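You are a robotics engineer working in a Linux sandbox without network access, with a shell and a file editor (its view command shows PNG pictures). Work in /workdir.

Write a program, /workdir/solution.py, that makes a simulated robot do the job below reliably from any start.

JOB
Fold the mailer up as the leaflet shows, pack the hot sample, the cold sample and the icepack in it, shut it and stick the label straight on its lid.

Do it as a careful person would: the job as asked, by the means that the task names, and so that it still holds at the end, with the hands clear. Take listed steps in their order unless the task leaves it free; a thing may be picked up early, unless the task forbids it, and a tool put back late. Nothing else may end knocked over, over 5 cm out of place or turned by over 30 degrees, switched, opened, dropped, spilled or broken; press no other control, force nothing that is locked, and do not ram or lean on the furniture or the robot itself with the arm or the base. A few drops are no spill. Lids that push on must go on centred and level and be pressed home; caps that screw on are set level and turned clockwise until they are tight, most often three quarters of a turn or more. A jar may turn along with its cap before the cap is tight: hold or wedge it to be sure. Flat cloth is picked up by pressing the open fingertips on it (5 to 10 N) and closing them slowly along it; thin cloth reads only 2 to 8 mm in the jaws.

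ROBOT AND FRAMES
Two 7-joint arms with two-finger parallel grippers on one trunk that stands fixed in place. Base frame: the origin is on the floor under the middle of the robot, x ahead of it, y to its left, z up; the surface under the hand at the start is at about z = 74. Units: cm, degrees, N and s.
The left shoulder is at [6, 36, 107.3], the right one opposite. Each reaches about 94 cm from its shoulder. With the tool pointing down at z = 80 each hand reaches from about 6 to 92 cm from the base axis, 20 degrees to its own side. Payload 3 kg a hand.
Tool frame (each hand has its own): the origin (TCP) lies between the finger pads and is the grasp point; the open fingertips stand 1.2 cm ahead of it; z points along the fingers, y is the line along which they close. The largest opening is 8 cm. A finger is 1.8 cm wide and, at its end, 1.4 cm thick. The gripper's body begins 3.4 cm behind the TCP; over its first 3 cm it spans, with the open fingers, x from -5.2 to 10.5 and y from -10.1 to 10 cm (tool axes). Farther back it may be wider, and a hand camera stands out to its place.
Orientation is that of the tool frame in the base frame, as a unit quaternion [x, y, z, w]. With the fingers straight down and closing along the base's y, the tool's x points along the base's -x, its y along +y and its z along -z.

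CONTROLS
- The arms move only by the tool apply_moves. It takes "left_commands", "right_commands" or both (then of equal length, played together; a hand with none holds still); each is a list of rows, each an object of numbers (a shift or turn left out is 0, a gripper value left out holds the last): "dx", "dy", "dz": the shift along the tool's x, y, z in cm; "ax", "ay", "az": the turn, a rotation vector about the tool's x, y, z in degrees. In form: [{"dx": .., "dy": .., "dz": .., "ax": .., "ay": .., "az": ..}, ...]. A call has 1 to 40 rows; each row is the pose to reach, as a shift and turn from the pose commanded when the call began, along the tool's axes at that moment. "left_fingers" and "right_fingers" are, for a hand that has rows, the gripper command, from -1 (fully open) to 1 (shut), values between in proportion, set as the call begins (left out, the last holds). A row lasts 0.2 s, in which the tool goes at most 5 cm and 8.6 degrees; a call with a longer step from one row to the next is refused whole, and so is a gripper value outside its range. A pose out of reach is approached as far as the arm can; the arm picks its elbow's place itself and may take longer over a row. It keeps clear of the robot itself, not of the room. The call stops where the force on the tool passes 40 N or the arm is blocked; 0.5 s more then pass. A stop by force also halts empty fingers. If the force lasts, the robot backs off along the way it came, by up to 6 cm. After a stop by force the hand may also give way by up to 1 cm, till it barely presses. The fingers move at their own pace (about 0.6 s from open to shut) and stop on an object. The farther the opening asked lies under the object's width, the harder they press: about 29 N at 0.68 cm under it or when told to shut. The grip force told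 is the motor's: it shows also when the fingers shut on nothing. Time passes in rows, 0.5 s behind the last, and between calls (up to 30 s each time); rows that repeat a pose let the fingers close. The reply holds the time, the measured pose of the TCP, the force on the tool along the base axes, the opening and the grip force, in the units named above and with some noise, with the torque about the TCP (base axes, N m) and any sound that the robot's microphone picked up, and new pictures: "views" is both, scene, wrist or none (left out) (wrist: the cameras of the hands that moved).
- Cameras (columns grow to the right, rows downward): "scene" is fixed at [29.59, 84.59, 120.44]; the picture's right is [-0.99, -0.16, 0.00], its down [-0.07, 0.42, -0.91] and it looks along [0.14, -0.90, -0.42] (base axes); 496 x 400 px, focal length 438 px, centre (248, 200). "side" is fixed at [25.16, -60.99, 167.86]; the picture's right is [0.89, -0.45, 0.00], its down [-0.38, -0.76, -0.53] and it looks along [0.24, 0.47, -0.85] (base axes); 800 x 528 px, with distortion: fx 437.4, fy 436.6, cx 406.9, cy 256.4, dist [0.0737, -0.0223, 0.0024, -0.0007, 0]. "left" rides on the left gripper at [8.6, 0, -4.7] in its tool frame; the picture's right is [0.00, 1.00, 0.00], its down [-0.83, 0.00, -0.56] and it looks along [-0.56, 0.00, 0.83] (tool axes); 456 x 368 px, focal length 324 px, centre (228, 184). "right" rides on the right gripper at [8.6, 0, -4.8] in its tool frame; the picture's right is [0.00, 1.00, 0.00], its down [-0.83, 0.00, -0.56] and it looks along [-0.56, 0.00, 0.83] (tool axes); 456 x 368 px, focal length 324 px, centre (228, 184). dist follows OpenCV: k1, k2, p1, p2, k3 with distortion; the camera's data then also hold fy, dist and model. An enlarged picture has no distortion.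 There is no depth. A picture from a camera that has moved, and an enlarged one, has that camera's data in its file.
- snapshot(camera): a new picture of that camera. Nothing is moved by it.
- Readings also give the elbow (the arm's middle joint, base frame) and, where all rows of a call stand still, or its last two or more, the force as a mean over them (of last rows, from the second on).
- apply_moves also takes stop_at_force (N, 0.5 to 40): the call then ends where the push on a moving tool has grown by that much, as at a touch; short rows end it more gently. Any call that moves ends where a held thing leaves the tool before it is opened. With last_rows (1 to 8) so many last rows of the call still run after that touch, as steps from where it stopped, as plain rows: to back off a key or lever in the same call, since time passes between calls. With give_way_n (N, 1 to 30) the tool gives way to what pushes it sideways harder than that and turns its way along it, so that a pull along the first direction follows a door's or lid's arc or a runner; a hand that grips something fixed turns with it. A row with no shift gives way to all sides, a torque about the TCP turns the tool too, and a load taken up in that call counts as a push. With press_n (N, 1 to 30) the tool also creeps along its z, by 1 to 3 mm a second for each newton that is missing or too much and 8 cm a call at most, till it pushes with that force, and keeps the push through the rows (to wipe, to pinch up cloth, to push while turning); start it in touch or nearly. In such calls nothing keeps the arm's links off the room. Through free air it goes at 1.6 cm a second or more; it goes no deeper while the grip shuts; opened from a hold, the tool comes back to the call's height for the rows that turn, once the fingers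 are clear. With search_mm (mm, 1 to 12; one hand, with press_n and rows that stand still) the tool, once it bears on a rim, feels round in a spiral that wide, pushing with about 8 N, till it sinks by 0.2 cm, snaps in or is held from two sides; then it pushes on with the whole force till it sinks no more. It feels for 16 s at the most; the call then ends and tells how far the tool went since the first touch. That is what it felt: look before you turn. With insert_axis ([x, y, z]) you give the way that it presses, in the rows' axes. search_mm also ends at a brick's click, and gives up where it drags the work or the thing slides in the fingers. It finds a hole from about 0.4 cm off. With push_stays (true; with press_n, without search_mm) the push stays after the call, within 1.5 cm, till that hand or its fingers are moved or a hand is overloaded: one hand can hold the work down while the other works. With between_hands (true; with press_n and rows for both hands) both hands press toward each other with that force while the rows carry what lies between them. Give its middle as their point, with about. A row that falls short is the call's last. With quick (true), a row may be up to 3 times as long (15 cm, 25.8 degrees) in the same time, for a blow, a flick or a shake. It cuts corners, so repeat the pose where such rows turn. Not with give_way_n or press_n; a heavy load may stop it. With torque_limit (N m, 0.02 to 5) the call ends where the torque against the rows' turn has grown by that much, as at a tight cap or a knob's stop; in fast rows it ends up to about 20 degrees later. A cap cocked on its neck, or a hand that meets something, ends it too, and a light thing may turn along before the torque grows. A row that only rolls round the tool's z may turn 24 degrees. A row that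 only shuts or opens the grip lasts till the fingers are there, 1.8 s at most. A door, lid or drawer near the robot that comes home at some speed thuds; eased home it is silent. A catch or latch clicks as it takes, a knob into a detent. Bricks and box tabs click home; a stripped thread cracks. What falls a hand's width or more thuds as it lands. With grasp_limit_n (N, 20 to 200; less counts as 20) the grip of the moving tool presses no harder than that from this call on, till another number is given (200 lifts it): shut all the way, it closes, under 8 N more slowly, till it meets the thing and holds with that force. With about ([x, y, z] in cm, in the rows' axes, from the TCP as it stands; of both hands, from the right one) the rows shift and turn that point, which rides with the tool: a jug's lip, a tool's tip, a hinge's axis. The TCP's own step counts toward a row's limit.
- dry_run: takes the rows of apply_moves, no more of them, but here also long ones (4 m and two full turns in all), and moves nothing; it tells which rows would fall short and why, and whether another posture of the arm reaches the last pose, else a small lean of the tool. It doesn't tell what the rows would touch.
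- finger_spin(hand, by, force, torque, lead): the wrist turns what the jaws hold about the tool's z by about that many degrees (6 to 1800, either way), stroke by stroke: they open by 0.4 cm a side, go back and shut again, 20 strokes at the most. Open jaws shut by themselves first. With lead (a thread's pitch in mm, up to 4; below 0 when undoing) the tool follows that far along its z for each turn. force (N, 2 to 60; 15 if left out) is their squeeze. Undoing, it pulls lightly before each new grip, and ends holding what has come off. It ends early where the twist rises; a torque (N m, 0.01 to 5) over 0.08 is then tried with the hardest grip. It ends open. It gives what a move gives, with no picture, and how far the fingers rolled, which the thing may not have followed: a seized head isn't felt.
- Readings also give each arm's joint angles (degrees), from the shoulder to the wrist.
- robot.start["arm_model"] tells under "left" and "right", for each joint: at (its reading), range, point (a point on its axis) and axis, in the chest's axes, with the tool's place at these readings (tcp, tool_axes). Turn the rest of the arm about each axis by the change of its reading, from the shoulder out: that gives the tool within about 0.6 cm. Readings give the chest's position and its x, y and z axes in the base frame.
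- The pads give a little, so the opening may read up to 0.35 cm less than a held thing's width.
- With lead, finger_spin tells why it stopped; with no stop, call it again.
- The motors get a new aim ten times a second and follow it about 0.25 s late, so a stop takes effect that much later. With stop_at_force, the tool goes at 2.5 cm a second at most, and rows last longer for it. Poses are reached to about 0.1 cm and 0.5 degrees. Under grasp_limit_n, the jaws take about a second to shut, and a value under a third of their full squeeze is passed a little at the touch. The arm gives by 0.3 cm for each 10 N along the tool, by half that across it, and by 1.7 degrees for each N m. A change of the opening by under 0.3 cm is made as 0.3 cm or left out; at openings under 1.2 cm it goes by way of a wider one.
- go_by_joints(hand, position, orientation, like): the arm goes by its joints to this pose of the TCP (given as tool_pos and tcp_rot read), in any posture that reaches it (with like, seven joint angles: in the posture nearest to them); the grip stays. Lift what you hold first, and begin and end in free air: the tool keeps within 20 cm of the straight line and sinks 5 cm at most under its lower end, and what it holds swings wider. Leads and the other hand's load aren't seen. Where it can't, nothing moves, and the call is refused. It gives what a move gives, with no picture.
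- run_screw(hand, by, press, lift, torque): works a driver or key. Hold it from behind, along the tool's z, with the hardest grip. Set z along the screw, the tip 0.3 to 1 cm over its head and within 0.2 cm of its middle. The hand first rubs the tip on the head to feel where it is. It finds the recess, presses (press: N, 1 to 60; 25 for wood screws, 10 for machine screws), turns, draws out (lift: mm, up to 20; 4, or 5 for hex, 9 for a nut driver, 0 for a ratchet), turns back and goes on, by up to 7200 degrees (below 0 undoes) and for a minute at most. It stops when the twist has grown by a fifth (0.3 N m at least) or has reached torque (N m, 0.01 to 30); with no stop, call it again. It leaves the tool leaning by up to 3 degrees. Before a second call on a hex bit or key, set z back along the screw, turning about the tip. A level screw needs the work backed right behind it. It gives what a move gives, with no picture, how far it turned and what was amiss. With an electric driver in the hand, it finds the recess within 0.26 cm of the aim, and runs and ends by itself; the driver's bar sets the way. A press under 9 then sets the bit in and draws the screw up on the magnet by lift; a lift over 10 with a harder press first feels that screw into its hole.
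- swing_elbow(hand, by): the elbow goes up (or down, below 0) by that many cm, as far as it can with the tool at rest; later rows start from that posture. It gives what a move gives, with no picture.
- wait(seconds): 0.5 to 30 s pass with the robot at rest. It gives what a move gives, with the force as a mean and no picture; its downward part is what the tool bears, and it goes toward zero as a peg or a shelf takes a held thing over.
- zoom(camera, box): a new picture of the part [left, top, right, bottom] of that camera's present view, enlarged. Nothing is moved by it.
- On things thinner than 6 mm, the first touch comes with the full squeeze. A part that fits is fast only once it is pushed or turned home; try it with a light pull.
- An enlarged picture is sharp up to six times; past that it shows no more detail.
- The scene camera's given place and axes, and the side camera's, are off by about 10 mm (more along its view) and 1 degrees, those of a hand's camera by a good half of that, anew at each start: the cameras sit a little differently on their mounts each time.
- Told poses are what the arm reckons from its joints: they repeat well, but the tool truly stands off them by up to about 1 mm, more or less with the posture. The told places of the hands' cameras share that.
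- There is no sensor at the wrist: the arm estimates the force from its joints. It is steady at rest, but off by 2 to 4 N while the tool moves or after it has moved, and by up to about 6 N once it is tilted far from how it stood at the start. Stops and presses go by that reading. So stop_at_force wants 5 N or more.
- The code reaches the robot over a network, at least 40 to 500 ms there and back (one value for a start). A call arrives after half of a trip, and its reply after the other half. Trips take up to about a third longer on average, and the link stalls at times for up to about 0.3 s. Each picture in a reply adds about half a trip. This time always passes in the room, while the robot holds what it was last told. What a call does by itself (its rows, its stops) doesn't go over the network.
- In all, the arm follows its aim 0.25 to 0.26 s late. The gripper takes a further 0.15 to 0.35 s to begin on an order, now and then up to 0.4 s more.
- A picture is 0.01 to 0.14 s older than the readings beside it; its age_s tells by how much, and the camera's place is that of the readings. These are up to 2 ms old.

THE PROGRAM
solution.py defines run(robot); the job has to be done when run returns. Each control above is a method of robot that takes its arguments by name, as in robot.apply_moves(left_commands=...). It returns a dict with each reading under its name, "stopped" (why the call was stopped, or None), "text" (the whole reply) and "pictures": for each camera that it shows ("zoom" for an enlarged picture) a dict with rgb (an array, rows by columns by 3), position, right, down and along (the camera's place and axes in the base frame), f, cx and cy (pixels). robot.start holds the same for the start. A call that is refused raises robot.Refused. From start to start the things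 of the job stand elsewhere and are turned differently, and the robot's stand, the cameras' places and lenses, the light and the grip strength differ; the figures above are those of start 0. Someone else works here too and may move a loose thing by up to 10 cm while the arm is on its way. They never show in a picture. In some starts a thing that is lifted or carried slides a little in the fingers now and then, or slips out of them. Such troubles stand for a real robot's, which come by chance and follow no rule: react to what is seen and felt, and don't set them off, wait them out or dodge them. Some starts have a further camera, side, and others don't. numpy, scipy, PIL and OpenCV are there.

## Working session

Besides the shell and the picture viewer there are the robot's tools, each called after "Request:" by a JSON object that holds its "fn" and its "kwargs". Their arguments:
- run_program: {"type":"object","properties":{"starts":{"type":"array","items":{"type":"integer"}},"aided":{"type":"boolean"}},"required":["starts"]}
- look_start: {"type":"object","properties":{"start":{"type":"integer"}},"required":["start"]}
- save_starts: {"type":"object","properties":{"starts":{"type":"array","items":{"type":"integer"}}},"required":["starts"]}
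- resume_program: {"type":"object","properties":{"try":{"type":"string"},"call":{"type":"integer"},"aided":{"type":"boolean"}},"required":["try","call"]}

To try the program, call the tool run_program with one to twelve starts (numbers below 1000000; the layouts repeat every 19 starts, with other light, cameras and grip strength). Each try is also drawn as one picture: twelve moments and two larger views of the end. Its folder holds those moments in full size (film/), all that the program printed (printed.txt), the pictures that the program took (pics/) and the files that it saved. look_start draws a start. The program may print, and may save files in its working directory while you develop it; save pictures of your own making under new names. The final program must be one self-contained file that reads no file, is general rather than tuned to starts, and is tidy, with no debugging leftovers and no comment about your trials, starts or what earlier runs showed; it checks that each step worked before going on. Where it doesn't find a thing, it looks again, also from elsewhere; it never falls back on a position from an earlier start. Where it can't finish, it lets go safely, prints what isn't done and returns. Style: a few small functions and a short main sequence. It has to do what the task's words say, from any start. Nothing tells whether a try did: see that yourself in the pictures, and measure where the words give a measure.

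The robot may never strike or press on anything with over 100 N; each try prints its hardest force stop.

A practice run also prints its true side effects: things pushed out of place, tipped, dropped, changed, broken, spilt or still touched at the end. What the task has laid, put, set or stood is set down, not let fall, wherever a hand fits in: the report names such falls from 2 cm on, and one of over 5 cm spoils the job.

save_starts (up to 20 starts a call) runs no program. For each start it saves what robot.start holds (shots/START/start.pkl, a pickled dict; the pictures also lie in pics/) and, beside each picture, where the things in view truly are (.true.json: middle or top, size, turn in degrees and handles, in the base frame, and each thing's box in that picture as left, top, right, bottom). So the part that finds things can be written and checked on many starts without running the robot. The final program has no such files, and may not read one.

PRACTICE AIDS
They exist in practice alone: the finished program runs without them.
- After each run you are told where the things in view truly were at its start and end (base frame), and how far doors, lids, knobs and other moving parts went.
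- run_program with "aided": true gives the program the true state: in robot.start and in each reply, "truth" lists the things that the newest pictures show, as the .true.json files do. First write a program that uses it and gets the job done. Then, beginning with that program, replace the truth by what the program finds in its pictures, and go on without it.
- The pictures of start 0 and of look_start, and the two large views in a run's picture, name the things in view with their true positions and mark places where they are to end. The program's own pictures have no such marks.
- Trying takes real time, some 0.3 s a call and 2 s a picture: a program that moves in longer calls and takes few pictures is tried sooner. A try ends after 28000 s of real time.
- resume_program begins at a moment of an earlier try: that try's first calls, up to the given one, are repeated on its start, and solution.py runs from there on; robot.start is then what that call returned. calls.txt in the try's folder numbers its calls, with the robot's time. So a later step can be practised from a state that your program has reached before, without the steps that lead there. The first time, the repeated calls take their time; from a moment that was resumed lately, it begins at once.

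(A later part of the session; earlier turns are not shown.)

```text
truly, at the start (base frame, cm): mailer middle [45.0, 6.6, 74.1], turned -126.0 degrees; hot sample middle [41.6, 49.1, 75.2], turned -145.0 degrees; mailer inside top [45.3, 6.4, 74.3], turned -126.0 degrees; cold sample middle [46.2, 43.2, 75.2], turned -142.0 degrees; icepack middle [50.9, 37.4, 75.2], turned -139.0 degrees; label middle [54.8, -34.1, 81.5], turned -98.0 degrees; mailer back wall middle [52.3, 1.3, 74.1], turned to -0.0 degrees (shut 90.0, open 0.0); mailer right back ear middle [44.8, -8.8, 74.1], turned to 0.0 degrees (shut 90.0, open 0.0); mailer lid middle [59.5, -3.9, 74.1], turned to -0.0 degrees (shut 90.0, open 0.0); mailer right outer wall middle [37.1, -4.3, 74.1], turned to -0.0 degrees (shut 90.0, open 0.0); sample tray middle [46.2, 43.2, 74.4], turned -142.0 degrees; mailer right lid wing middle [52.8, -13.3, 74.1], turned to 0.0 degrees (shut 90.0, open 0.0); mailer left back ear middle [59.6, 11.6, 74.1], turned to 0.0 degrees (shut 90.0, open 0.0); mailer front wall middle [37.7, 11.9, 74.1], turned to 0.0 degrees (shut 90.0, open 0.0); mailer right inner wall middle [33.0, -9.9, 74.1], turned to 0.0 degrees (shut 90.0, open 0.0); mailer right front ear middle [30.4, 1.7, 74.1], turned to -0.0 degrees (shut 90.0, open 0.0)
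truly, at the end (base frame, cm): mailer middle [45.5, 0.3, 74.1], turned -92.0 degrees; hot sample middle [45.6, -4.6, 75.1], turned -1.0 degrees; mailer inside top [45.9, 0.3, 74.3], turned -92.0 degrees; cold sample middle [45.8, 0.2, 75.1], turned -1.0 degrees; icepack middle [45.4, 5.6, 75.1], turned -1.0 degrees; label middle [45.5, -1.6, 80.4], turned -91.0 degrees; mailer left wall top middle [45.8, 10.4, 80.5], turned to 82.0 degrees (shut 90.0, open 0.0); mailer right wall top middle [45.2, -9.7, 80.5], turned to 82.2 degrees (shut 90.0, open 0.0); mailer left outer wall middle [45.8, 10.7, 77.3], turned to 89.6 degrees (shut 90.0, open 0.0); mailer right outer wall middle [45.2, -10.0, 77.3], turned to 89.6 degrees (shut 90.0, open 0.0); mailer left lid wing middle [45.8, 9.1, 77.9], turned to 100.8 degrees (shut 90.0, open 0.0); mailer left inner wall middle [45.8, 10.0, 77.4], turned to 97.3 degrees (shut 90.0, open 0.0); mailer left front ear middle [42.5, 10.4, 77.2], turned to 89.5 degrees (shut 90.0, open 0.0); mailer right lid wing middle [45.3, -8.3, 77.9], turned to 103.2 degrees (shut 90.0, open 0.0); mailer right inner wall middle [45.2, -9.3, 77.4], turned to 97.0 degrees (shut 90.0, open 0.0); mailer right back ear middle [48.5, -9.7, 77.1], turned to 89.5 degrees (shut 90.0, open 0.0)
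truly, parts that move: mailer back wall turns from 90 (shut) to 0 (open) degrees: -0 at the start, -0 to 137.9 on the way, 91 at the end; mailer right back ear turns from 90 (shut) to 0 (open) degrees: 0 at the start, 0 to 153.9 on the way, 89.5 at the end; mailer lid turns from 90 (shut) to 0 (open) degrees: -0 at the start, -40.1 to 91.5 on the way, 91.3 at the end; mailer right outer wall turns from 90 (shut) to 0 (open) degrees: -0 at the start, -1.2 to 90.4 on the way, 89.6 at the end; mailer right lid wing turns from 90 (shut) to 0 (open) degrees: 0 at the start, 0 to 172 on the way, 103.2 at the end; mailer left back ear turns from 90 (shut) to 0 (open) degrees: 0 at the start, -0.2 to 159.5 on the way, 89.5 at the end; mailer front wall turns from 90 (shut) to 0 (open) degrees: 0 at the start, 0 to 92.3 on the way, 89.3 at the end; mailer right inner wall turns from 90 (shut) to 0 (open) degrees: 0 at the start, 0 to 109.5 on the way, 97 at the end

start 87: the program ran to its end; ended at 514 s after 255 calls; force stops 0; side effects: none; picture: runs/129_start87/film.png
truly, at the start (base frame, cm): mailer middle [52.8, -8.0, 74.1], turned -93.0 degrees; hot sample middle [55.3, 41.4, 75.2], turned -106.0 degrees; mailer inside top [53.2, -8.0, 74.3], turned -93.0 degrees; cold sample middle [62.6, 39.7, 75.2], turned -103.0 degrees; icepack middle [69.9, 38.1, 75.2], turned -100.0 degrees; label middle [60.5, -36.8, 81.5], turned -110.0 degrees; mailer right outer wall middle [52.2, -21.5, 74.1], turned to -0.0 degrees (shut 90.0, open 0.0); mailer right back ear middle [61.2, -21.0, 74.1], turned to 0.0 degrees (shut 90.0, open 0.0); mailer right wall top middle [52.1, -25.0, 74.1], turned to 0.0 degrees (shut 90.0, open 0.0); mailer back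 wall middle [61.9, -8.4, 74.1], turned to -0.0 degrees (shut 90.0, open 0.0); mailer right front ear middle [43.3, -20.2, 74.1], turned to -0.0 degrees (shut 90.0, open 0.0); mailer front wall middle [43.8, -7.6, 74.1], turned to 0.0 degrees (shut 90.0, open 0.0); mailer right inner wall middle [51.9, -28.4, 74.1], turned to 0.0 degrees (shut 90.0, open 0.0); mailer right lid wing middle [70.3, -20.3, 74.1], turned to 0.0 degrees (shut 90.0, open 0.0); mailer lid middle [70.7, -8.8, 74.1], turned to -0.0 degrees (shut 90.0, open 0.0); label feeder middle [63.6, -37.9, 77.7], turned -110.0 degrees
truly, at the end (base frame, cm): mailer middle [45.8, 0.3, 74.1], turned -92.0 degrees; hot sample middle [45.4, -5.1, 75.1], turned -2.0 degrees; mailer inside top [46.2, 0.3, 74.3], turned -92.0 degrees; cold sample middle [45.1, 0.0, 75.1], turned -1.0 degrees; icepack middle [45.3, 5.1, 75.1], turned -1.0 degrees; label middle [45.8, -1.9, 80.4], turned -93.0 degrees; mailer left wall top middle [46.1, 10.3, 80.5], turned to 81.2 degrees (shut 90.0, open 0.0); mailer right wall top middle [45.4, -9.7, 80.5], turned to 82.5 degrees (shut 90.0, open 0.0); mailer left outer wall middle [46.2, 10.6, 77.3], turned to 89.6 degrees (shut 90.0, open 0.0); mailer left lid wing middle [46.2, 9.0, 77.9], turned to 100.9 degrees (shut 90.0, open 0.0); mailer left front ear middle [42.8, 10.4, 77.2], turned to 89.5 degrees (shut 90.0, open 0.0); mailer left inner wall middle [46.1, 9.9, 77.5], turned to 98.1 degrees (shut 90.0, open 0.0); mailer right outer wall middle [45.4, -10.0, 77.3], turned to 89.6 degrees (shut 90.0, open 0.0); mailer right lid wing middle [45.6, -8.4, 77.9], turned to 103.2 degrees (shut 90.0, open 0.0); mailer right inner wall middle [45.4, -9.3, 77.4], turned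 to 96.8 degrees (shut 90.0, open 0.0); mailer right front ear middle [42.1, -9.6, 77.2], turned to 89.5 degrees (shut 90.0, open 0.0)
truly, parts that move: mailer right outer wall turns from 90 (shut) to 0 (open) degrees: -0 at the start, -0.9 to 90.4 on the way, 89.6 at the end; mailer right back ear turns from 90 (shut) to 0 (open) degrees: 0 at the start, 0 to 155.1 on the way, 89.5 at the end; mailer right wall top turns from 90 (shut) to 0 (open) degrees: 0 at the start, 0 to 99.5 on the way, 82.5 at the end; mailer back wall turns from 90 (shut) to 0 (open) degrees: -0 at the start, -0 to 138 on the way, 90.9 at the end; mailer right front ear turns from 90 (shut) to 0 (open) degrees: -0 at the start, -0 to 158.9 on the way, 89.5 at the end; mailer front wall turns from 90 (shut) to 0 (open) degrees: 0 at the start, 0 to 92.3 on the way, 89.3 at the end; mailer right inner wall turns from 90 (shut) to 0 (open) degrees: 0 at the start, 0 to 104.6 on the way, 96.8 at the end; mailer right lid wing turns from 90 (shut) to 0 (open) degrees: 0 at the start, -0.4 to 172 on the way, 103.2 at the end

start 88: the program ran to its end; ended at 520 s after 260 calls; force stops 0; side effects: none; picture: runs/129_start88/film.png
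truly, at the start (base frame, cm): mailer middle [52.4, -16.1, 74.1], turned -83.0 degrees; hot sample middle [49.0, 26.8, 75.2], turned -118.0 degrees; mailer inside top [52.8, -16.1, 74.3], turned -83.0 degrees; cold sample middle [55.9, 23.7, 75.2], turned -115.0 degrees; icepack middle [62.7, 20.6, 75.2], turned -112.0 degrees; label middle [58.7, -52.1, 81.5], turned -65.0 degrees; mailer right outer wall middle [54.0, -29.5, 74.1], turned to -0.0 degrees (shut 90.0, open 0.0); mailer right wall top middle [54.4, -33.0, 74.1], turned to 0.0 degrees (shut 90.0, open 0.0); mailer right inner wall middle [54.8, -36.4, 74.1], turned to 0.0 degrees (shut 90.0, open 0.0); mailer right front ear middle [45.0, -29.7, 74.1], turned to -0.0 degrees (shut 90.0, open 0.0); mailer right back ear middle [62.7, -27.6, 74.1], turned to 0.0 degrees (shut 90.0, open 0.0); mailer front wall middle [43.5, -17.1, 74.1], turned to 0.0 degrees (shut 90.0, open 0.0); mailer back wall middle [61.4, -15.1, 74.1], turned to -0.0 degrees (shut 90.0, open 0.0); sample tray middle [55.9, 23.7, 74.4], turned -115.0 degrees; label feeder middle [61.7, -50.8, 77.7], turned -65.0 degrees; mailer right lid wing middle [71.6, -25.5, 74.1], turned to 0.0 degrees (shut 90.0, open 0.0)
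truly, at the end (base frame, cm): mailer middle [45.6, -2.8, 74.1], turned -92.0 degrees; hot sample middle [46.1, -8.0, 75.1], turned 0.0 degrees; mailer inside top [46.0, -2.9, 74.3], turned -92.0 degrees; cold sample middle [45.9, -2.8, 75.1], turned -2.0 degrees; icepack middle [45.6, 2.3, 75.1], turned -1.0 degrees; label middle [45.4, -4.5, 80.4], turned -93.0 degrees; mailer right wall top middle [45.3, -12.9, 80.5], turned to 82.8 degrees (shut 90.0, open 0.0); mailer left wall top middle [45.9, 7.2, 80.5], turned to 81.4 degrees (shut 90.0, open 0.0); mailer right outer wall middle [45.3, -13.2, 77.3], turned to 89.6 degrees (shut 90.0, open 0.0); mailer right lid wing middle [45.4, -11.5, 77.9], turned to 103.1 degrees (shut 90.0, open 0.0); mailer left outer wall middle [46.0, 7.5, 77.3], turned to 89.6 degrees (shut 90.0, open 0.0); mailer right inner wall middle [45.3, -12.5, 77.4], turned to 96.4 degrees (shut 90.0, open 0.0); mailer right front ear middle [42.0, -12.7, 77.2], turned to 89.5 degrees (shut 90.0, open 0.0); mailer left lid wing middle [46.0, 5.9, 77.9], turned to 100.6 degrees (shut 90.0, open 0.0); mailer left inner wall middle [45.9, 6.8, 77.5], turned to 97.8 degrees (shut 90.0, open 0.0); mailer left front ear middle [42.6, 7.3, 77.2], turned to 89.5 degrees (shut 90.0, open 0.0)
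truly, parts that move: mailer right outer wall turns from 90 (shut) to 0 (open) degrees: -0 at the start, -0.6 to 90.4 on the way, 89.6 at the end; mailer right wall top turns from 90 (shut) to 0 (open) degrees: 0 at the start, 0 to 98.7 on the way, 82.8 at the end; mailer right inner wall turns from 90 (shut) to 0 (open) degrees: 0 at the start, 0 to 104.6 on the way, 96.4 at the end; mailer right front ear turns from 90 (shut) to 0 (open) degrees: -0 at the start, -0 to 158 on the way, 89.5 at the end; mailer right back ear turns from 90 (shut) to 0 (open) degrees: 0 at the start, 0 to 153.5 on the way, 89.5 at the end; mailer front wall turns from 90 (shut) to 0 (open) degrees: 0 at the start, 0 to 92.3 on the way, 89.3 at the end; mailer back wall turns from 90 (shut) to 0 (open) degrees: -0 at the start, -0 to 137.6 on the way, 90.8 at the end; mailer right lid wing turns from 90 (shut) to 0 (open) degrees: 0 at the start, -0.3 to 172 on the way, 103.1 at the end

start 89: the program ran to its end; ended at 546 s after 254 calls; force stops 0; side effects: none; picture: runs/129_start89/film.png
truly, at the start (base frame, cm): mailer middle [52.7, -5.2, 74.1], turned -69.0 degrees; hot sample middle [59.3, 24.1, 75.2], turned 35.0 degrees; mailer inside top [53.1, -5.0, 74.3], turned -69.0 degrees; cold sample middle [54.7, 30.0, 75.2], turned 38.0 degrees; icepack middle [50.1, 35.9, 75.2], turned 41.0 degrees; label middle [62.8, -41.4, 81.5], turned -98.0 degrees; mailer right outer wall middle [57.5, -17.8, 74.1], turned to -0.0 degrees (shut 90.0, open 0.0); mailer right wall top middle [58.7, -21.0, 74.1], turned to 0.0 degrees (shut 90.0, open 0.0); mailer right inner wall middle [60.0, -24.2, 74.1], turned to 0.0 degrees (shut 90.0, open 0.0); mailer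 right front ear middle [48.8, -20.1, 74.1], turned to -0.0 degrees (shut 90.0, open 0.0); mailer right back ear middle [65.5, -13.8, 74.1], turned to 0.0 degrees (shut 90.0, open 0.0); mailer front wall middle [44.3, -8.4, 74.1], turned to 0.0 degrees (shut 90.0, open 0.0); mailer back wall middle [61.2, -1.9, 74.1], turned to -0.0 degrees (shut 90.0, open 0.0); mailer right lid wing middle [73.6, -9.5, 74.1], turned to 0.0 degrees (shut 90.0, open 0.0); sample tray middle [54.7, 30.0, 74.4], turned 38.0 degrees; label feeder middle [66.1, -41.9, 77.7], turned -98.0 degrees
truly, at the end (base frame, cm): mailer middle [45.7, -2.0, 74.1], turned -93.0 degrees; hot sample middle [45.3, -7.6, 75.1], turned 177.0 degrees; mailer inside top [46.1, -2.0, 74.3], turned -93.0 degrees; cold sample middle [45.4, -2.6, 75.1], turned 176.0 degrees; icepack middle [45.4, 2.4, 75.1], turned 177.0 degrees; label middle [45.6, -3.6, 80.4], turned -89.0 degrees; mailer left wall top middle [46.2, 8.0, 80.5], turned to 87.9 degrees (shut 90.0, open 0.0); mailer right wall top middle [45.2, -12.0, 80.5], turned to 87.2 degrees (shut 90.0, open 0.0); mailer left outer wall middle [46.2, 8.3, 77.3], turned to 89.6 degrees (shut 90.0, open 0.0); mailer left front ear middle [42.8, 8.2, 77.2], turned to 89.5 degrees (shut 90.0, open 0.0); mailer left lid wing middle [46.2, 6.7, 77.9], turned to 101.2 degrees (shut 90.0, open 0.0); mailer right outer wall middle [45.2, -12.3, 77.3], turned to 89.6 degrees (shut 90.0, open 0.0); mailer left inner wall middle [46.1, 7.6, 77.4], turned to 91.5 degrees (shut 90.0, open 0.0); mailer right lid wing middle [45.3, -10.7, 77.9], turned to 103.2 degrees (shut 90.0, open 0.0); mailer right inner wall middle [45.2, -11.6, 77.4], turned to 92.1 degrees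 (shut 90.0, open 0.0); mailer right front ear middle [41.9, -11.8, 77.2], turned to 89.5 degrees (shut 90.0, open 0.0)
truly, parts that move: mailer right outer wall turns from 90 (shut) to 0 (open) degrees: -0 at the start, -0.5 to 90.4 on the way, 89.6 at the end; mailer right wall top turns from 90 (shut) to 0 (open) degrees: 0 at the start, 0 to 98.6 on the way, 87.2 at the end; mailer right inner wall turns from 90 (shut) to 0 (open) degrees: 0 at the start, 0 to 108.6 on the way, 92.1 at the end; mailer right front ear turns from 90 (shut) to 0 (open) degrees: -0 at the start, -0 to 158.3 on the way, 89.5 at the end; mailer right back ear turns from 90 (shut) to 0 (open) degrees: 0 at the start, 0 to 152.6 on the way, 89.5 at the end; mailer front wall turns from 90 (shut) to 0 (open) degrees: 0 at the start, 0 to 92.3 on the way, 89.3 at the end; mailer back wall turns from 90 (shut) to 0 (open) degrees: -0 at the start, -0 to 138 on the way, 91 at the end; mailer right lid wing turns from 90 (shut) to 0 (open) degrees: 0 at the start, -0.6 to 172 on the way, 103.2 at the end

start 90: the program ran to its end; ended at 564 s after 265 calls; force stops 1, the hardest at 40 N; side effects: none; picture: runs/129_start90/film.png
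truly, at the start (base frame, cm): mailer middle [40.0, -7.4, 74.1], turned -104.0 degrees; hot sample middle [43.0, 31.6, 75.2], turned -134.0 degrees; mailer inside top [40.4, -7.5, 74.3], turned -104.0 degrees; cold sample middle [48.6, 26.7, 75.2], turned -131.0 degrees; icepack middle [54.3, 21.8, 75.2], turned -128.0 degrees; label middle [53.4, -43.9, 81.5], turned -106.0 degrees; mailer right lid wing middle [54.5, -23.1, 74.1], turned to 0.0 degrees (shut 90.0, open 0.0); mailer lid middle [57.4, -11.9, 74.1], turned to -0.0 degrees (shut 90.0, open 0.0); mailer tuck flap middle [65.6, -14.0, 74.1], turned to -0.0 degrees (shut 90.0, open 0.0); mailer back wall middle [48.8, -9.7, 74.1], turned to -0.0 degrees (shut 90.0, open 0.0); mailer right back ear middle [45.5, -21.9, 74.1], turned to 0.0 degrees (shut 90.0, open 0.0); sample tray middle [48.6, 26.7, 74.4], turned -131.0 degrees; mailer left lid wing middle [60.3, -0.7, 74.1], turned to 0.0 degrees (shut 90.0, open 0.0); sample box leaflet middle [82.6, -12.0, 87.3], turned -93.0 degrees; mailer right outer wall middle [36.6, -20.5, 74.1], turned to -0.0 degrees (shut 90.0, open 0.0); mailer left back ear middle [51.8, 2.6, 74.1], turned to 0.0 degrees (shut 90.0, open 0.0)
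truly, at the end (base frame, cm): mailer middle [45.8, -5.5, 74.1], turned -91.0 degrees; hot sample middle [45.5, -10.8, 75.1], turned 0.0 degrees; mailer inside top [46.2, -5.5, 74.3], turned -91.0 degrees; cold sample middle [45.5, -5.7, 75.1], turned -2.0 degrees; icepack middle [45.6, -0.5, 75.1], turned -2.0 degrees; label middle [45.2, -7.5, 80.4], turned -92.0 degrees; mailer right wall top middle [45.5, -15.5, 80.5], turned to 83.5 degrees (shut 90.0, open 0.0); mailer left wall top middle [46.0, 4.5, 80.5], turned to 81.9 degrees (shut 90.0, open 0.0); mailer right outer wall middle [45.5, -15.8, 77.3], turned to 89.6 degrees (shut 90.0, open 0.0); mailer left outer wall middle [46.0, 4.9, 77.3], turned to 89.6 degrees (shut 90.0, open 0.0); mailer left lid wing middle [46.1, 3.2, 77.9], turned to 101.7 degrees (shut 90.0, open 0.0); mailer right lid wing middle [45.6, -14.1, 77.9], turned to 103.2 degrees (shut 90.0, open 0.0); mailer left front ear middle [42.7, 4.6, 77.2], turned to 89.5 degrees (shut 90.0, open 0.0); mailer left inner wall middle [46.0, 4.2, 77.4], turned to 97.3 degrees (shut 90.0, open 0.0); mailer right inner wall middle [45.5, -15.1, 77.4], turned to 95.8 degrees (shut 90.0, open 0.0); mailer right front ear middle [42.2, -15.4, 77.2], turned to 89.5 degrees (shut 90.0, open 0.0)
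truly, parts that move: mailer right lid wing turns from 90 (shut) to 0 (open) degrees: 0 at the start, -1.2 to 172 on the way, 103.2 at the end; mailer lid turns from 90 (shut) to 0 (open) degrees: -0 at the start, -40.5 to 91.5 on the way, 91.3 at the end; mailer tuck flap turns from 90 (shut) to 0 (open) degrees: -0 at the start, -0.5 to 118.7 on the way, 88.3 at the end; mailer back wall turns from 90 (shut) to 0 (open) degrees: -0 at the start, -0 to 138.5 on the way, 91 at the end; mailer right back ear turns from 90 (shut) to 0 (open) degrees: 0 at the start, 0 to 155.4 on the way, 89.5 at the end; mailer left lid wing turns from 90 (shut) to 0 (open) degrees: 0 at the start, -1 to 172 on the way, 101.7 at the end; mailer right outer wall turns from 90 (shut) to 0 (open) degrees: -0 at the start, -1.1 to 90.4 on the way, 89.6 at the end; mailer left back ear turns from 90 (shut) to 0 (open) degrees: 0 at the start, -0.4 to 161 on the way, 89.5 at the end

start 91: the program ran to its end; ended at 548 s after 255 calls; force stops 0; side effects: none; picture: runs/129_start91/film.png
truly, at the start (base frame, cm): mailer middle [43.7, 0.5, 74.1], turned -111.0 degrees; hot sample middle [45.8, 49.1, 75.2], turned -140.0 degrees; mailer inside top [44.1, 0.4, 74.3], turned -111.0 degrees; cold sample middle [51.0, 43.6, 75.2], turned -137.0 degrees; icepack middle [56.2, 38.2, 75.2], turned -134.0 degrees; label middle [54.4, -31.8, 81.5], turned -115.0 degrees; mailer back wall middle [52.2, -2.7, 74.1], turned to -0.0 degrees (shut 90.0, open 0.0); mailer lid middle [60.4, -5.9, 74.1], turned to -0.0 degrees (shut 90.0, open 0.0); mailer right lid wing middle [56.4, -16.7, 74.1], turned to 0.0 degrees (shut 90.0, open 0.0); mailer right back ear middle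 [47.5, -14.5, 74.1], turned to 0.0 degrees (shut 90.0, open 0.0); mailer tuck flap middle [68.4, -9.0, 74.1], turned to -0.0 degrees (shut 90.0, open 0.0); mailer right outer wall middle [38.8, -12.1, 74.1], turned to -0.0 degrees (shut 90.0, open 0.0); sample tray middle [51.0, 43.6, 74.4], turned -137.0 degrees; mailer right wall top middle [37.6, -15.3, 74.1], turned to 0.0 degrees (shut 90.0, open 0.0); mailer left lid wing middle [64.6, 4.8, 74.1], turned to 0.0 degrees (shut 90.0, open 0.0); mailer left back ear middle [56.5, 9.1, 74.1], turned to 0.0 degrees (shut 90.0, open 0.0)
truly, at the end (base frame, cm): mailer middle [45.8, 0.5, 74.1], turned -91.0 degrees; hot sample middle [45.5, -5.0, 75.1], turned -1.0 degrees; mailer inside top [46.2, 0.4, 74.3], turned -91.0 degrees; cold sample middle [45.7, 0.3, 75.1], turned 0.0 degrees; icepack middle [45.3, 5.5, 75.1], turned 0.0 degrees; label middle [45.9, -1.8, 80.4], turned -92.0 degrees; mailer left wall top middle [46.0, 10.5, 80.5], turned to 81.0 degrees (shut 90.0, open 0.0); mailer right wall top middle [45.6, -9.6, 80.5], turned to 82.3 degrees (shut 90.0, open 0.0); mailer left outer wall middle [46.0, 10.8, 77.3], turned to 89.6 degrees (shut 90.0, open 0.0); mailer left lid wing middle [46.0, 9.2, 77.9], turned to 101.2 degrees (shut 90.0, open 0.0); mailer left inner wall middle [45.9, 10.1, 77.5], turned to 98.2 degrees (shut 90.0, open 0.0); mailer left front ear middle [42.6, 10.5, 77.2], turned to 89.5 degrees (shut 90.0, open 0.0); mailer right outer wall middle [45.6, -9.9, 77.3], turned to 89.6 degrees (shut 90.0, open 0.0); mailer right lid wing middle [45.7, -8.2, 77.9], turned to 103.1 degrees (shut 90.0, open 0.0); mailer right inner wall middle [45.6, -9.2, 77.4], turned to 97.0 degrees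 (shut 90.0, open 0.0); mailer right front ear middle [42.3, -9.5, 77.2], turned to 89.5 degrees (shut 90.0, open 0.0)
truly, parts that move: mailer back wall turns from 90 (shut) to 0 (open) degrees: -0 at the start, -0 to 138 on the way, 90.9 at the end; mailer lid turns from 90 (shut) to 0 (open) degrees: -0 at the start, -40 to 91.5 on the way, 91.4 at the end; mailer right lid wing turns from 90 (shut) to 0 (open) degrees: 0 at the start, -1.2 to 172 on the way, 103.1 at the end; mailer right back ear turns from 90 (shut) to 0 (open) degrees: 0 at the start, 0 to 157.2 on the way, 89.5 at the end; mailer tuck flap turns from 90 (shut) to 0 (open) degrees: -0 at the start, -0 to 118.8 on the way, 88.1 at the end; mailer right outer wall turns from 90 (shut) to 0 (open) degrees: -0 at the start, -0.9 to 90.4 on the way, 89.6 at the end; mailer right wall top turns from 90 (shut) to 0 (open) degrees: 0 at the start, 0 to 99.5 on the way, 82.3 at the end; mailer left lid wing turns from 90 (shut) to 0 (open) degrees: 0 at the start, -0.8 to 172 on the way, 101.2 at the end

start 92: the program ran to its end; ended at 533 s after 259 calls; force stops 0; side effects: none; picture: runs/129_start92/film.png
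truly, at the start (base frame, cm): mailer middle [38.5, -7.3, 74.1], turned -89.0 degrees; hot sample middle [56.6, 29.8, 75.2], turned 12.0 degrees; mailer inside top [38.9, -7.3, 74.3], turned -89.0 degrees; cold sample middle [54.7, 37.1, 75.2], turned 15.0 degrees; icepack middle [52.7, 44.3, 75.2], turned 18.0 degrees; label middle [46.2, -41.2, 81.5], turned -115.0 degrees; sample box leaflet middle [80.9, -15.8, 87.3], turned -105.0 degrees; mailer lid middle [56.4, -6.9, 74.1], turned to -0.0 degrees (shut 90.0, open 0.0); mailer tuck flap middle [65.0, -6.6, 74.1], turned to -0.0 degrees (shut 90.0, open 0.0); sample tray middle [54.7, 37.1, 74.4], turned 15.0 degrees; mailer right lid wing middle [56.8, -18.4, 74.1], turned to 0.0 degrees (shut 90.0, open 0.0); mailer back wall middle [47.6, -7.1, 74.1], turned to -0.0 degrees (shut 90.0, open 0.0); mailer right back ear middle [47.7, -19.7, 74.1], turned to 0.0 degrees (shut 90.0, open 0.0); mailer left lid wing middle [56.2, 4.7, 74.1], turned to 0.0 degrees (shut 90.0, open 0.0); mailer left back ear middle [47.1, 5.5, 74.1], turned to 0.0 degrees (shut 90.0, open 0.0); mailer right outer wall middle [38.9, -20.8, 74.1], turned to -0.0 degrees (shut 90.0, open 0.0)
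truly, at the end (base frame, cm): mailer middle [45.9, 0.6, 74.1], turned -90.0 degrees; hot sample middle [45.8, -4.7, 75.1], turned -1.0 degrees; mailer inside top [46.3, 0.6, 74.3], turned -90.0 degrees; cold sample middle [45.8, 0.5, 75.1], turned 0.0 degrees; icepack middle [45.5, 5.7, 75.1], turned 1.0 degrees; label middle [45.8, -1.5, 80.4], turned -90.0 degrees; mailer left wall top middle [45.9, 10.6, 80.5], turned to 81.3 degrees (shut 90.0, open 0.0); mailer right wall top middle [45.8, -9.4, 80.5], turned to 83.0 degrees (shut 90.0, open 0.0); mailer left outer wall middle [45.9, 10.9, 77.3], turned to 89.6 degrees (shut 90.0, open 0.0); mailer left lid wing middle [46.0, 9.3, 77.9], turned to 101.3 degrees (shut 90.0, open 0.0); mailer left inner wall middle [45.9, 10.2, 77.5], turned to 97.9 degrees (shut 90.0, open 0.0); mailer left front ear middle [42.6, 10.6, 77.2], turned to 89.5 degrees (shut 90.0, open 0.0); mailer right outer wall middle [45.8, -9.8, 77.3], turned to 89.6 degrees (shut 90.0, open 0.0); mailer right lid wing middle [45.9, -8.1, 77.9], turned to 103.1 degrees (shut 90.0, open 0.0); mailer right inner wall middle [45.8, -9.0, 77.4], turned to 96.3 degrees (shut 90.0, open 0.0); mailer right front ear middle [42.5, -9.4, 77.2], turned to 89.5 degrees (shut 90.0, open 0.0)
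truly, parts that move: mailer lid turns from 90 (shut) to 0 (open) degrees: -0 at the start, -39.7 to 91.4 on the way, 91.3 at the end; mailer tuck flap turns from 90 (shut) to 0 (open) degrees: -0 at the start, -0.4 to 118.4 on the way, 88.3 at the end; mailer right lid wing turns from 90 (shut) to 0 (open) degrees: 0 at the start, 0 to 172 on the way, 103.1 at the end; mailer back wall turns from 90 (shut) to 0 (open) degrees: -0 at the start, -0 to 138 on the way, 91 at the end; mailer right back ear turns from 90 (shut) to 0 (open) degrees: 0 at the start, 0 to 151.3 on the way, 89.5 at the end; mailer left lid wing turns from 90 (shut) to 0 (open) degrees: 0 at the start, -1 to 172 on the way, 101.3 at the end; mailer left back ear turns from 90 (shut) to 0 (open) degrees: 0 at the start, -0.3 to 160.2 on the way, 89.5 at the end; mailer right outer wall turns from 90 (shut) to 0 (open) degrees: -0 at the start, -0.9 to 90.4 on the way, 89.6 at the end

start 93: the program ran to its end; ended at 517 s after 255 calls; force stops 0; side effects: none; picture: runs/129_start93/film.png
truly, at the start (base frame, cm): mailer middle [47.1, -7.4, 74.1], turned -76.0 degrees; hot sample middle [48.4, 36.2, 75.2], turned -140.0 degrees; mailer inside top [47.5, -7.3, 74.3], turned -76.0 degrees; cold sample middle [53.5, 30.7, 75.2], turned -137.0 degrees; icepack middle [58.6, 25.2, 75.2], turned -134.0 degrees; label middle [53.2, -39.8, 81.5], turned -81.0 degrees; sample tray middle [53.5, 30.7, 74.4], turned -137.0 degrees; mailer right outer wall middle [50.3, -20.5, 74.1], turned to -0.0 degrees (shut 90.0, open 0.0); mailer right wall top middle [51.2, -23.9, 74.1], turned to 0.0 degrees (shut 90.0, open 0.0); mailer right front ear middle [41.5, -21.8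, 74.1], turned to -0.0 degrees (shut 90.0, open 0.0); mailer right inner wall middle [52.0, -27.2, 74.1], turned to 0.0 degrees (shut 90.0, open 0.0); mailer right back ear middle [58.8, -17.5, 74.1], turned to 0.0 degrees (shut 90.0, open 0.0); mailer front wall middle [38.3, -9.6, 74.1], turned to 0.0 degrees (shut 90.0, open 0.0); label feeder middle [56.4, -39.3, 77.7], turned -81.0 degrees; mailer back wall middle [55.9, -5.2, 74.1], turned to -0.0 degrees (shut 90.0, open 0.0); mailer left inner wall middle [42.2, 12.4, 74.1], turned to 0.0 degrees (shut 90.0, open 0.0)
truly, at the end (base frame, cm): mailer middle [46.1, -1.1, 74.1], turned -90.0 degrees; hot sample middle [46.0, -6.0, 75.1], turned 1.0 degrees; mailer inside top [46.5, -1.1, 74.3], turned -90.0 degrees; cold sample middle [45.9, -1.2, 75.1], turned 1.0 degrees; icepack middle [45.7, 3.9, 75.1], turned 0.0 degrees; label middle [46.0, -3.0, 80.4], turned -90.0 degrees; mailer left wall top middle [46.1, 8.9, 80.5], turned to 85.3 degrees (shut 90.0, open 0.0); mailer right wall top middle [46.2, -11.1, 80.5], turned to 87.4 degrees (shut 90.0, open 0.0); mailer left outer wall middle [46.1, 9.3, 77.3], turned to 89.6 degrees (shut 90.0, open 0.0); mailer right outer wall middle [46.2, -11.4, 77.3], turned to 89.6 degrees (shut 90.0, open 0.0); mailer left lid wing middle [46.2, 7.7, 77.9], turned to 100.6 degrees (shut 90.0, open 0.0); mailer left inner wall middle [46.1, 8.5, 77.4], turned to 94.1 degrees (shut 90.0, open 0.0); mailer left front ear middle [42.8, 8.9, 77.2], turned to 89.5 degrees (shut 90.0, open 0.0); mailer right front ear middle [42.9, -11.1, 77.2], turned to 89.5 degrees (shut 90.0, open 0.0); mailer right lid wing middle [46.3, -9.8, 77.9], turned to 103.1 degrees (shut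 90.0, open 0.0); mailer right inner wall middle [46.2, -10.7, 77.4], turned to 92.0 degrees (shut 90.0, open 0.0)
truly, parts that move: mailer right outer wall turns from 90 (shut) to 0 (open) degrees: -0 at the start, -0.8 to 90.4 on the way, 89.6 at the end; mailer right wall top turns from 90 (shut) to 0 (open) degrees: 0 at the start, 0 to 99.1 on the way, 87.4 at the end; mailer right front ear turns from 90 (shut) to 0 (open) degrees: -0 at the start, -0 to 158.6 on the way, 89.5 at the end; mailer right inner wall turns from 90 (shut) to 0 (open) degrees: 0 at the start, 0 to 104.1 on the way, 92 at the end; mailer right back ear turns from 90 (shut) to 0 (open) degrees: 0 at the start, 0 to 155.7 on the way, 89.5 at the end; mailer front wall turns from 90 (shut) to 0 (open) degrees: 0 at the start, 0 to 92.3 on the way, 89.3 at the end; mailer back wall turns from 90 (shut) to 0 (open) degrees: -0 at the start, -0 to 138.4 on the way, 91 at the end; mailer left inner wall turns from 90 (shut) to 0 (open) degrees: 0 at the start, 0 to 104.3 on the way, 94.1 at the end

start 94: the program ran to its end; ended at 486 s after 256 calls; force stops 0; side effects: none; picture: runs/129_start94/film.png
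truly, at the start (base frame, cm): mailer middle [53.5, -0.5, 74.1], turned -52.0 degrees; hot sample middle [67.1, 30.3, 75.2], turned 14.0 degrees; mailer inside top [53.8, -0.3, 74.3], turned -52.0 degrees; cold sample middle [64.9, 37.5, 75.2], turned 17.0 degrees; icepack middle [62.8, 44.7, 75.2], turned 20.0 degrees; label middle [63.4, -36.2, 81.5], turned -113.0 degrees; mailer front wall middle [46.3, -6.1, 74.1], turned to 0.0 degrees (shut 90.0, open 0.0); mailer right front ear middle [54.1, -16.0, 74.1], turned to -0.0 degrees (shut 90.0, open 0.0); mailer left front ear middle [38.7, 4.0, 74.1], turned to -0.0 degrees (shut 90.0, open 0.0); mailer right outer wall middle [61.7, -11.2, 74.1], turned to -0.0 degrees (shut 90.0, open 0.0); mailer left outer wall middle [45.2, 10.1, 74.1], turned to -0.0 degrees (shut 90.0, open 0.0); mailer back wall middle [60.7, 5.0, 74.1], turned to -0.0 degrees (shut 90.0, open 0.0); mailer right wall top middle [63.8, -14.0, 74.1], turned to 0.0 degrees (shut 90.0, open 0.0); mailer left wall top middle [43.1, 12.9, 74.1], turned to 0.0 degrees (shut 90.0, open 0.0); mailer right back ear middle [68.2, -5.1, 74.1], turned to 0.0 degrees (shut 90.0, open 0.0); sample tray middle [64.9, 37.5, 74.4], turned 17.0 degrees
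truly, at the end (base frame, cm): mailer middle [46.3, 0.8, 74.1], turned -94.0 degrees; hot sample middle [45.9, -4.5, 75.1], turned -3.0 degrees; mailer inside top [46.7, 0.8, 74.3], turned -94.0 degrees; cold sample middle [46.2, 0.4, 75.1], turned -4.0 degrees; icepack middle [46.3, 5.6, 75.1], turned -4.0 degrees; label middle [46.3, -1.3, 80.4], turned -96.0 degrees; mailer left wall top middle [47.0, 10.8, 80.5], turned to 81.1 degrees (shut 90.0, open 0.0); mailer right wall top middle [45.5, -9.2, 80.5], turned to 81.9 degrees (shut 90.0, open 0.0); mailer left outer wall middle [47.1, 11.1, 77.3], turned to 89.6 degrees (shut 90.0, open 0.0); mailer left front ear middle [43.7, 11.0, 77.2], turned to 89.5 degrees (shut 90.0, open 0.0); mailer left lid wing middle [47.0, 9.5, 77.9], turned to 100.3 degrees (shut 90.0, open 0.0); mailer left inner wall middle [47.0, 10.4, 77.5], turned to 98.2 degrees (shut 90.0, open 0.0); mailer right outer wall middle [45.5, -9.5, 77.3], turned to 89.6 degrees (shut 90.0, open 0.0); mailer right inner wall middle [45.5, -8.8, 77.4], turned to 97.4 degrees (shut 90.0, open 0.0); mailer right lid wing middle [45.7, -7.9, 77.9], turned to 103.1 degrees (shut 90.0, open 0.0); mailer right front ear middle [42.2, -8.9, 77.2], turned to 89.5 degrees (shut 90.0, open 0.0)
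truly, parts that move: mailer front wall turns from 90 (shut) to 0 (open) degrees: 0 at the start, 0 to 92.3 on the way, 89.3 at the end; mailer right front ear turns from 90 (shut) to 0 (open) degrees: -0 at the start, -0 to 157.8 on the way, 89.5 at the end; mailer left front ear turns from 90 (shut) to 0 (open) degrees: -0 at the start, -0 to 169.8 on the way, 89.5 at the end; mailer right outer wall turns from 90 (shut) to 0 (open) degrees: -0 at the start, -0.8 to 90.4 on the way, 89.6 at the end; mailer left outer wall turns from 90 (shut) to 0 (open) degrees: -0 at the start, -3.4 to 90.4 on the way, 89.6 at the end; mailer back wall turns from 90 (shut) to 0 (open) degrees: -0 at the start, -0 to 137.9 on the way, 91 at the end; mailer right wall top turns from 90 (shut) to 0 (open) degrees: 0 at the start, 0 to 99.5 on the way, 81.9 at the end; mailer left wall top turns from 90 (shut) to 0 (open) degrees: 0 at the start, 0 to 99.4 on the way, 81.1 at the end
```

View /workdir/runs/129_start89/film.png

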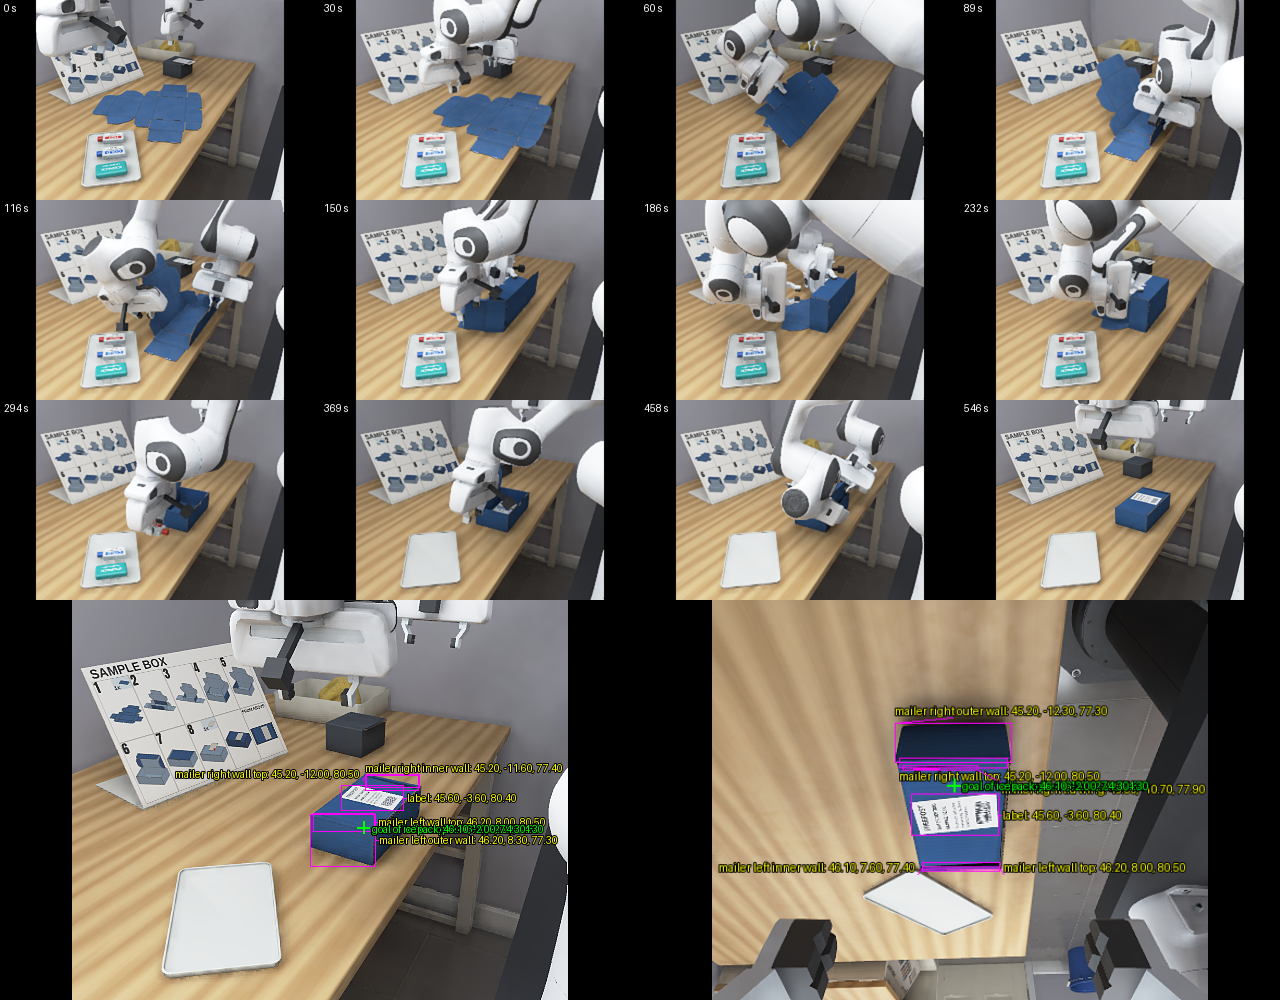

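```bash
cd /workdir; ls runs/129_start89/pics | tail -24; tail -48 runs/129_start89/calls.txt | tr '\n' ';'; echo; cat dev/src/p2.py; cat dev/mont.py
```

```text
207_right.json
207_right.png
253_left.json
253_left.png
254_left.json
254_left.png
256_right.json
256_right.png
258_right.json
258_right.png
267_right.json
267_right.png
270_left.json
270_left.png
293_left.json
293_left.png
294_right.json
294_right.png
295_left.json
295_left.png
296_right.json
296_right.png
297_left.json
297_left.png
207 459.8 s apply_moves;208 461.2 s apply_moves;209 463.4 s apply_moves;210 466.2 s apply_moves;211 468.2 s go_by_joints;212 472.0 s go_by_joints;213 472.4 s snapshot;214 472.9 s snapshot;215 474.6 s apply_moves;216 475.0 s snapshot;217 479.1 s apply_moves;218 479.4 s snapshot;219 481.1 s apply_moves;220 483.1 s apply_moves;221 485.1 s apply_moves;222 486.9 s apply_moves;223 488.7 s apply_moves;224 492.1 s apply_moves;225 494.0 s apply_moves;226 494.3 s snapshot;227 497.6 s go_by_joints;228 501.2 s apply_moves;229 501.6 s snapshot;230 504.9 s apply_moves;231 510.8 s apply_moves;232 512.5 s apply_moves;233 514.2 s apply_moves;234 515.9 s apply_moves;235 517.1 s apply_moves;236 518.7 s apply_moves;237 520.5 s apply_moves;238 521.7 s apply_moves;239 523.5 s apply_moves;240 524.7 s apply_moves;241 526.1 s apply_moves;242 528.7 s go_by_joints;243 530.3 s apply_moves;244 532.9 s apply_moves;245 534.5 s apply_moves;246 537.2 s apply_moves;247 538.8 s apply_moves;248 541.4 s apply_moves;249 543.9 s apply_moves;250 544.2 s snapshot;251 544.6 s snapshot;252 545.1 s snapshot;253 545.6 s snapshot;254 546.1 s snapshot;
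# ------------------------------------------------------------------------------------------------------------ vision

def excess(rgb, more, less):
    return (rgb[..., more] - rgb[..., less]) / (rgb.sum(-1) + 30)


def wood(rgb):
    return excess(rgb, 0, 2) > 0.06


def balance(rgb):
    """Gains that take out a camera's colour cast, from a picture that mostly shows the wooden table."""
    tint = np.median(rgb[wood(rgb)], 0)
    return np.float32((1.21, 1.025, 0.765)) * tint.mean() / tint


def card(rgb):
    return excess(rgb, 2, 0) > 0.12


def red(rgb):
    return excess(rgb, 0, 1) > 0.12


def blue(rgb):
    return excess(rgb, 2, 1) > np.where(rgb[..., 2] > 110, 0.04, 0.15)


def teal(rgb):
    return (excess(rgb, 1, 0) > 0.09) & (excess(rgb, 2, 1) < 0.05)


def white(rgb):
    return (abs(excess(rgb, 2, 0)) < 0.06) & (rgb.min(-1) > 120)


def unlike_card(rgb):
    return excess(rgb, 2, 1) < 0.07


class Thing:
    """What is known of a thing beforehand: coloured patches on its top, the height of that top, and its width."""

    def __init__(self, name, colour, patches, top, width=None):
        self.name, self.colour, self.patches, self.top, self.width = name, colour, patches, top, width


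BLANK = mirrored([(-12.2, 1.05), (-12.2, 9.98), (-12, 9.98), (-11.8, 13), (-10.38, 15.5), (-6.03, 15.42),
                  (-6.03, 16.62), (-5.65, 16.62), (-5.33, 23.48), (5.33, 23.48), (5.65, 16.62), (6.03, 16.62),
                  (6.03, 15.42), (10.38, 15.5), (11.8, 13), (12, 9.98), (12.35, 9.2), (12.97, 10.98), (14.12, 12.36),
                  (15.58, 13.54), (17.3, 14.6), (21.12, 14.6), (23.02, 9.2), (23.75, 9.2), (23.75, 8.75),
                  (27.63, 8.75), (28.76, 8.1), (29.35, 6.96)])
BAND_AND_CAP = [rectangle(-3.35, 1.65, 0.25, 1.6), rectangle(2.4, 4.0, -0.8, 0.8)]
MAILER = Thing("mailer", card, [BLANK], TABLE + CARD)
HOT = Thing("hot sample", red, BAND_AND_CAP, TABLE + 2.05, 4.0)
COLD = Thing("cold sample", blue, BAND_AND_CAP, TABLE + 2.05, 4.0)
ICEPACK = Thing("icepack", teal, [rectangle(-4.1, 4.1, -2.2, 2.2)], TABLE + 1.6, 4.4)
LABEL = Thing("label", white, [rectangle(-5, 5, -3, 3)], TABLE + 7.5)


class View:
    """A hand camera's picture, with the correction (shift and turn) of that camera's mount."""

    def __init__(self, picture, gain, mount):
        self.picture, self.mount = picture, mount
        self.rgb = gain * gaussian_filter(np.asarray(picture["rgb"], np.float32), (0.7, 0.7, 0))

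    def camera(self):
        told = Frame(self.picture["position"], np.column_stack([self.picture[k] for k in ("right", "down", "along")]))
        return Frame(told.at(*self.mount[:3]), told.axes @ rotation(self.mount[3:], 1))

    def project(self, points):
        seen = self.camera().local(points)
        centre = np.array([self.picture["cx"], self.picture["cy"]]) - 0.5
        return centre + self.picture["f"] * seen[..., :2] / np.maximum(seen[..., 2:], 0.01)

    def read(self, pixels):
        """The colours at these pixels; not a number outside the picture."""
        where = [pixels[..., 1], pixels[..., 0]]
        return np.stack([map_coordinates(self.rgb[..., c], where, order=1, cval=np.nan) for c in range(3)], -1)


def votes(views, colour, points):
    """For each point, from 1 where all views that show it see this colour there, to -1 where none does."""
    seen = np.array([view.read(view.project(points)) for view in views])
    shown = np.isfinite(seen[..., 0]).sum(0)
    return ((2 * colour(seen).sum(0) - shown) / np.maximum(shown, 1)).astype(np.float32)


def grid(xs, ys, z):
    return np.stack(np.broadcast_arrays(xs[:, None], ys[None, :], z), -1)


def stencil(patch, heading, cell, radius):
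    """Weights that add up to 1/2 on the patch and to -1/2 on a rim around it."""
    corners = radius + lying(0, 0, heading).spread(patch)[:, 1::-1] / cell
    inside = cv2.fillPoly(np.zeros((2 * radius + 1,) * 2, np.uint8), [np.int32(16 * corners)], 1, shift=4)
    rim = cv2.dilate(inside, np.ones((3, 3), np.uint8), iterations=radius // 10) - inside
    return (inside / inside.sum() - rim / rim.sum()).astype(np.float32) / 2


def find(views, thing, near, reach, turn=180.0, top=None):
    """Where a thing's patches fit the pictures best, and how well (1 is perfect)."""
    size = 1.2 * np.linalg.norm(np.vstack(thing.patches), axis=1).max()
    top = top or thing.top
    for radius, notch in ((30, 5), (100, 1)):
        cell = size / radius
        span = cell * np.arange(-(int(reach / cell) + radius), int(reach / cell) + radius + 1)
        seen, fits = votes(views, thing.colour, grid(near.x + span, near.y + span, top)), []
        seen = cv2.morphologyEx(seen, cv2.MORPH_CLOSE, np.ones((3, 3)), iterations=round(0.2 / cell))
        for heading in near.heading + notch * np.arange(-(turn // notch), turn // notch + 1):
            match = np.prod([cv2.matchTemplate(seen, stencil(patch, heading, cell, radius), cv2.TM_CCORR).clip(0)
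                             for patch in thing.patches], 0) ** (1 / len(thing.patches))
            i, j = np.unravel_index(match.argmax(), match.shape)
            fits.append((match[i, j], near.x + span[i + radius], near.y + span[j + radius], heading))
        quality, *place = max(fits)
        near, reach, turn = lying(*place, top), 3 * cell, notch
    return near, quality


def along(outline, gap=0.6):
    """Points along the edges of a closed outline that runs clockwise, and its outward normals there."""
    points, normals = [], []
    for a, b in zip(outline, np.roll(outline, -1, 0)):
        length = np.linalg.norm(b - a)
        for share in np.linspace(0.4 / length, 1 - 0.4 / length, int(length / gap) if length > 1.2 else 0):
            points.append(a + share * (b - a))
            normals.append((a[1] - b[1], b[0] - a[0]) / length)
    return np.array(points), np.array(normals)


def card_edges(view, points, normals, reach):
    """Where card gives way to wood near these points: which were found, their pixels, the normals in the picture."""
    pixels = view.project(points)
    tangent = view.project(points + 0.1 * np.cross(normals, UP)) - pixels
    across = tangent[:, ::-1] * (1, -1) / np.linalg.norm(tangent, axis=1)[:, None]
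    across *= np.sign((across * (view.project(points + 0.1 * normals) - pixels)).sum(1))[:, None]
    steps = np.arange(-reach - 3, reach + 3.01, 0.5)
    line = view.read(pixels[:, None] + steps[:, None] * across[:, None])
    tint = line[..., 2] - line[..., 0]
    drop = np.nan_to_num(tint[:, 4:-8] - tint[:, 8:-4]) * card(line[:, :-12]) * wood(line[:, 12:])
    best = drop.argmax(1).clip(1, drop.shape[1] - 2)
    before, peak, after = (drop[np.arange(len(best)), best + k] for k in (-1, 0, 1))
    found = (peak > 20) & (peak >= before) & (peak >= after)
    shift = steps[best + 6] + 0.25 * (before - after) / np.minimum(before - 2 * peak + after, -1e-6)
    return found, pixels + shift[:, None] * across, across


def silhouette(view, box, edge, height):
    """Points and normals of an edge as the camera sees it: the top of walls that face away, else their foot."""
    points, normals = box.spread(edge[0]), box.spread(edge[1]) - box.origin
    facing = ((view.camera().origin - points) * normals).sum(1) > 0
    return points + np.where(facing, CREASE, height)[:, None] * UP, normals


def fit_edge(views, box, edge, height, reaches, mounts=()):
    """Fit the mailer's place, and any given camera mounts, to its edge; also tells the least share that a view saw."""
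    def placed(x):
        for i, mount in enumerate(mounts):
            mount[:] = x[3 + 6 * i:9 + 6 * i]
        return [silhouette(view, lying(*x[:3]), edge, height) for view in views]

    def misfit(x):
        gaps = [((view.project(points) - pixels) * across).sum(1)[found]
                for view, (points, _), (found, pixels, across) in zip(views, placed(x), seen)]
        return np.concatenate(gaps + [1.2 * x[3:], 0.05 * (x[:3] - start[:3])])

    x = start = np.concatenate([(box.x, box.y, box.heading), *mounts])
    for reach in reaches:
        seen = [card_edges(view, *shape, reach) for view, shape in zip(views, placed(x))]
        x = least_squares(misfit, x, loss="cauchy", f_scale=0.15 * reach).x
    shown = [np.isfinite(view.read(view.project(points))[:, 0]).sum() for view, (points, _) in zip(views, placed(x))]
    return lying(*x[:3]), min(found.sum() / max(count, 10) for (found, _, _), count in zip(seen, shown))


import sys,glob
from PIL import Image,ImageDraw
def mont(fs,out,cols=3,W=None):
    ims=[Image.open(f).convert('RGB') for f in fs]
    if W is None: W=max(i.size[0] for i in ims)
    ims=[i.resize((W,int(i.size[1]*W/i.size[0])),Image.LANCZOS) if i.size[0]!=W else i for i in ims]
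    H=max(i.size[1] for i in ims)
    M=Image.new('RGB',(W*cols,H*((len(ims)+cols-1)//cols)))
    for k,(f,i) in enumerate(zip(fs,ims)):
        d=ImageDraw.Draw(i); t=f.split('/')[-1][:-4]; d.rectangle([0,0,6*len(t)+4,12],fill='black'); d.text((2,0),t,fill='yellow')
        M.paste(i,(k%cols*W,k//cols*H))
    M.save(out,quality=88)
if __name__=='__main__':
    mont(sys.argv[4:],sys.argv[1],int(sys.argv[2]),int(sys.argv[3]) or None)
```

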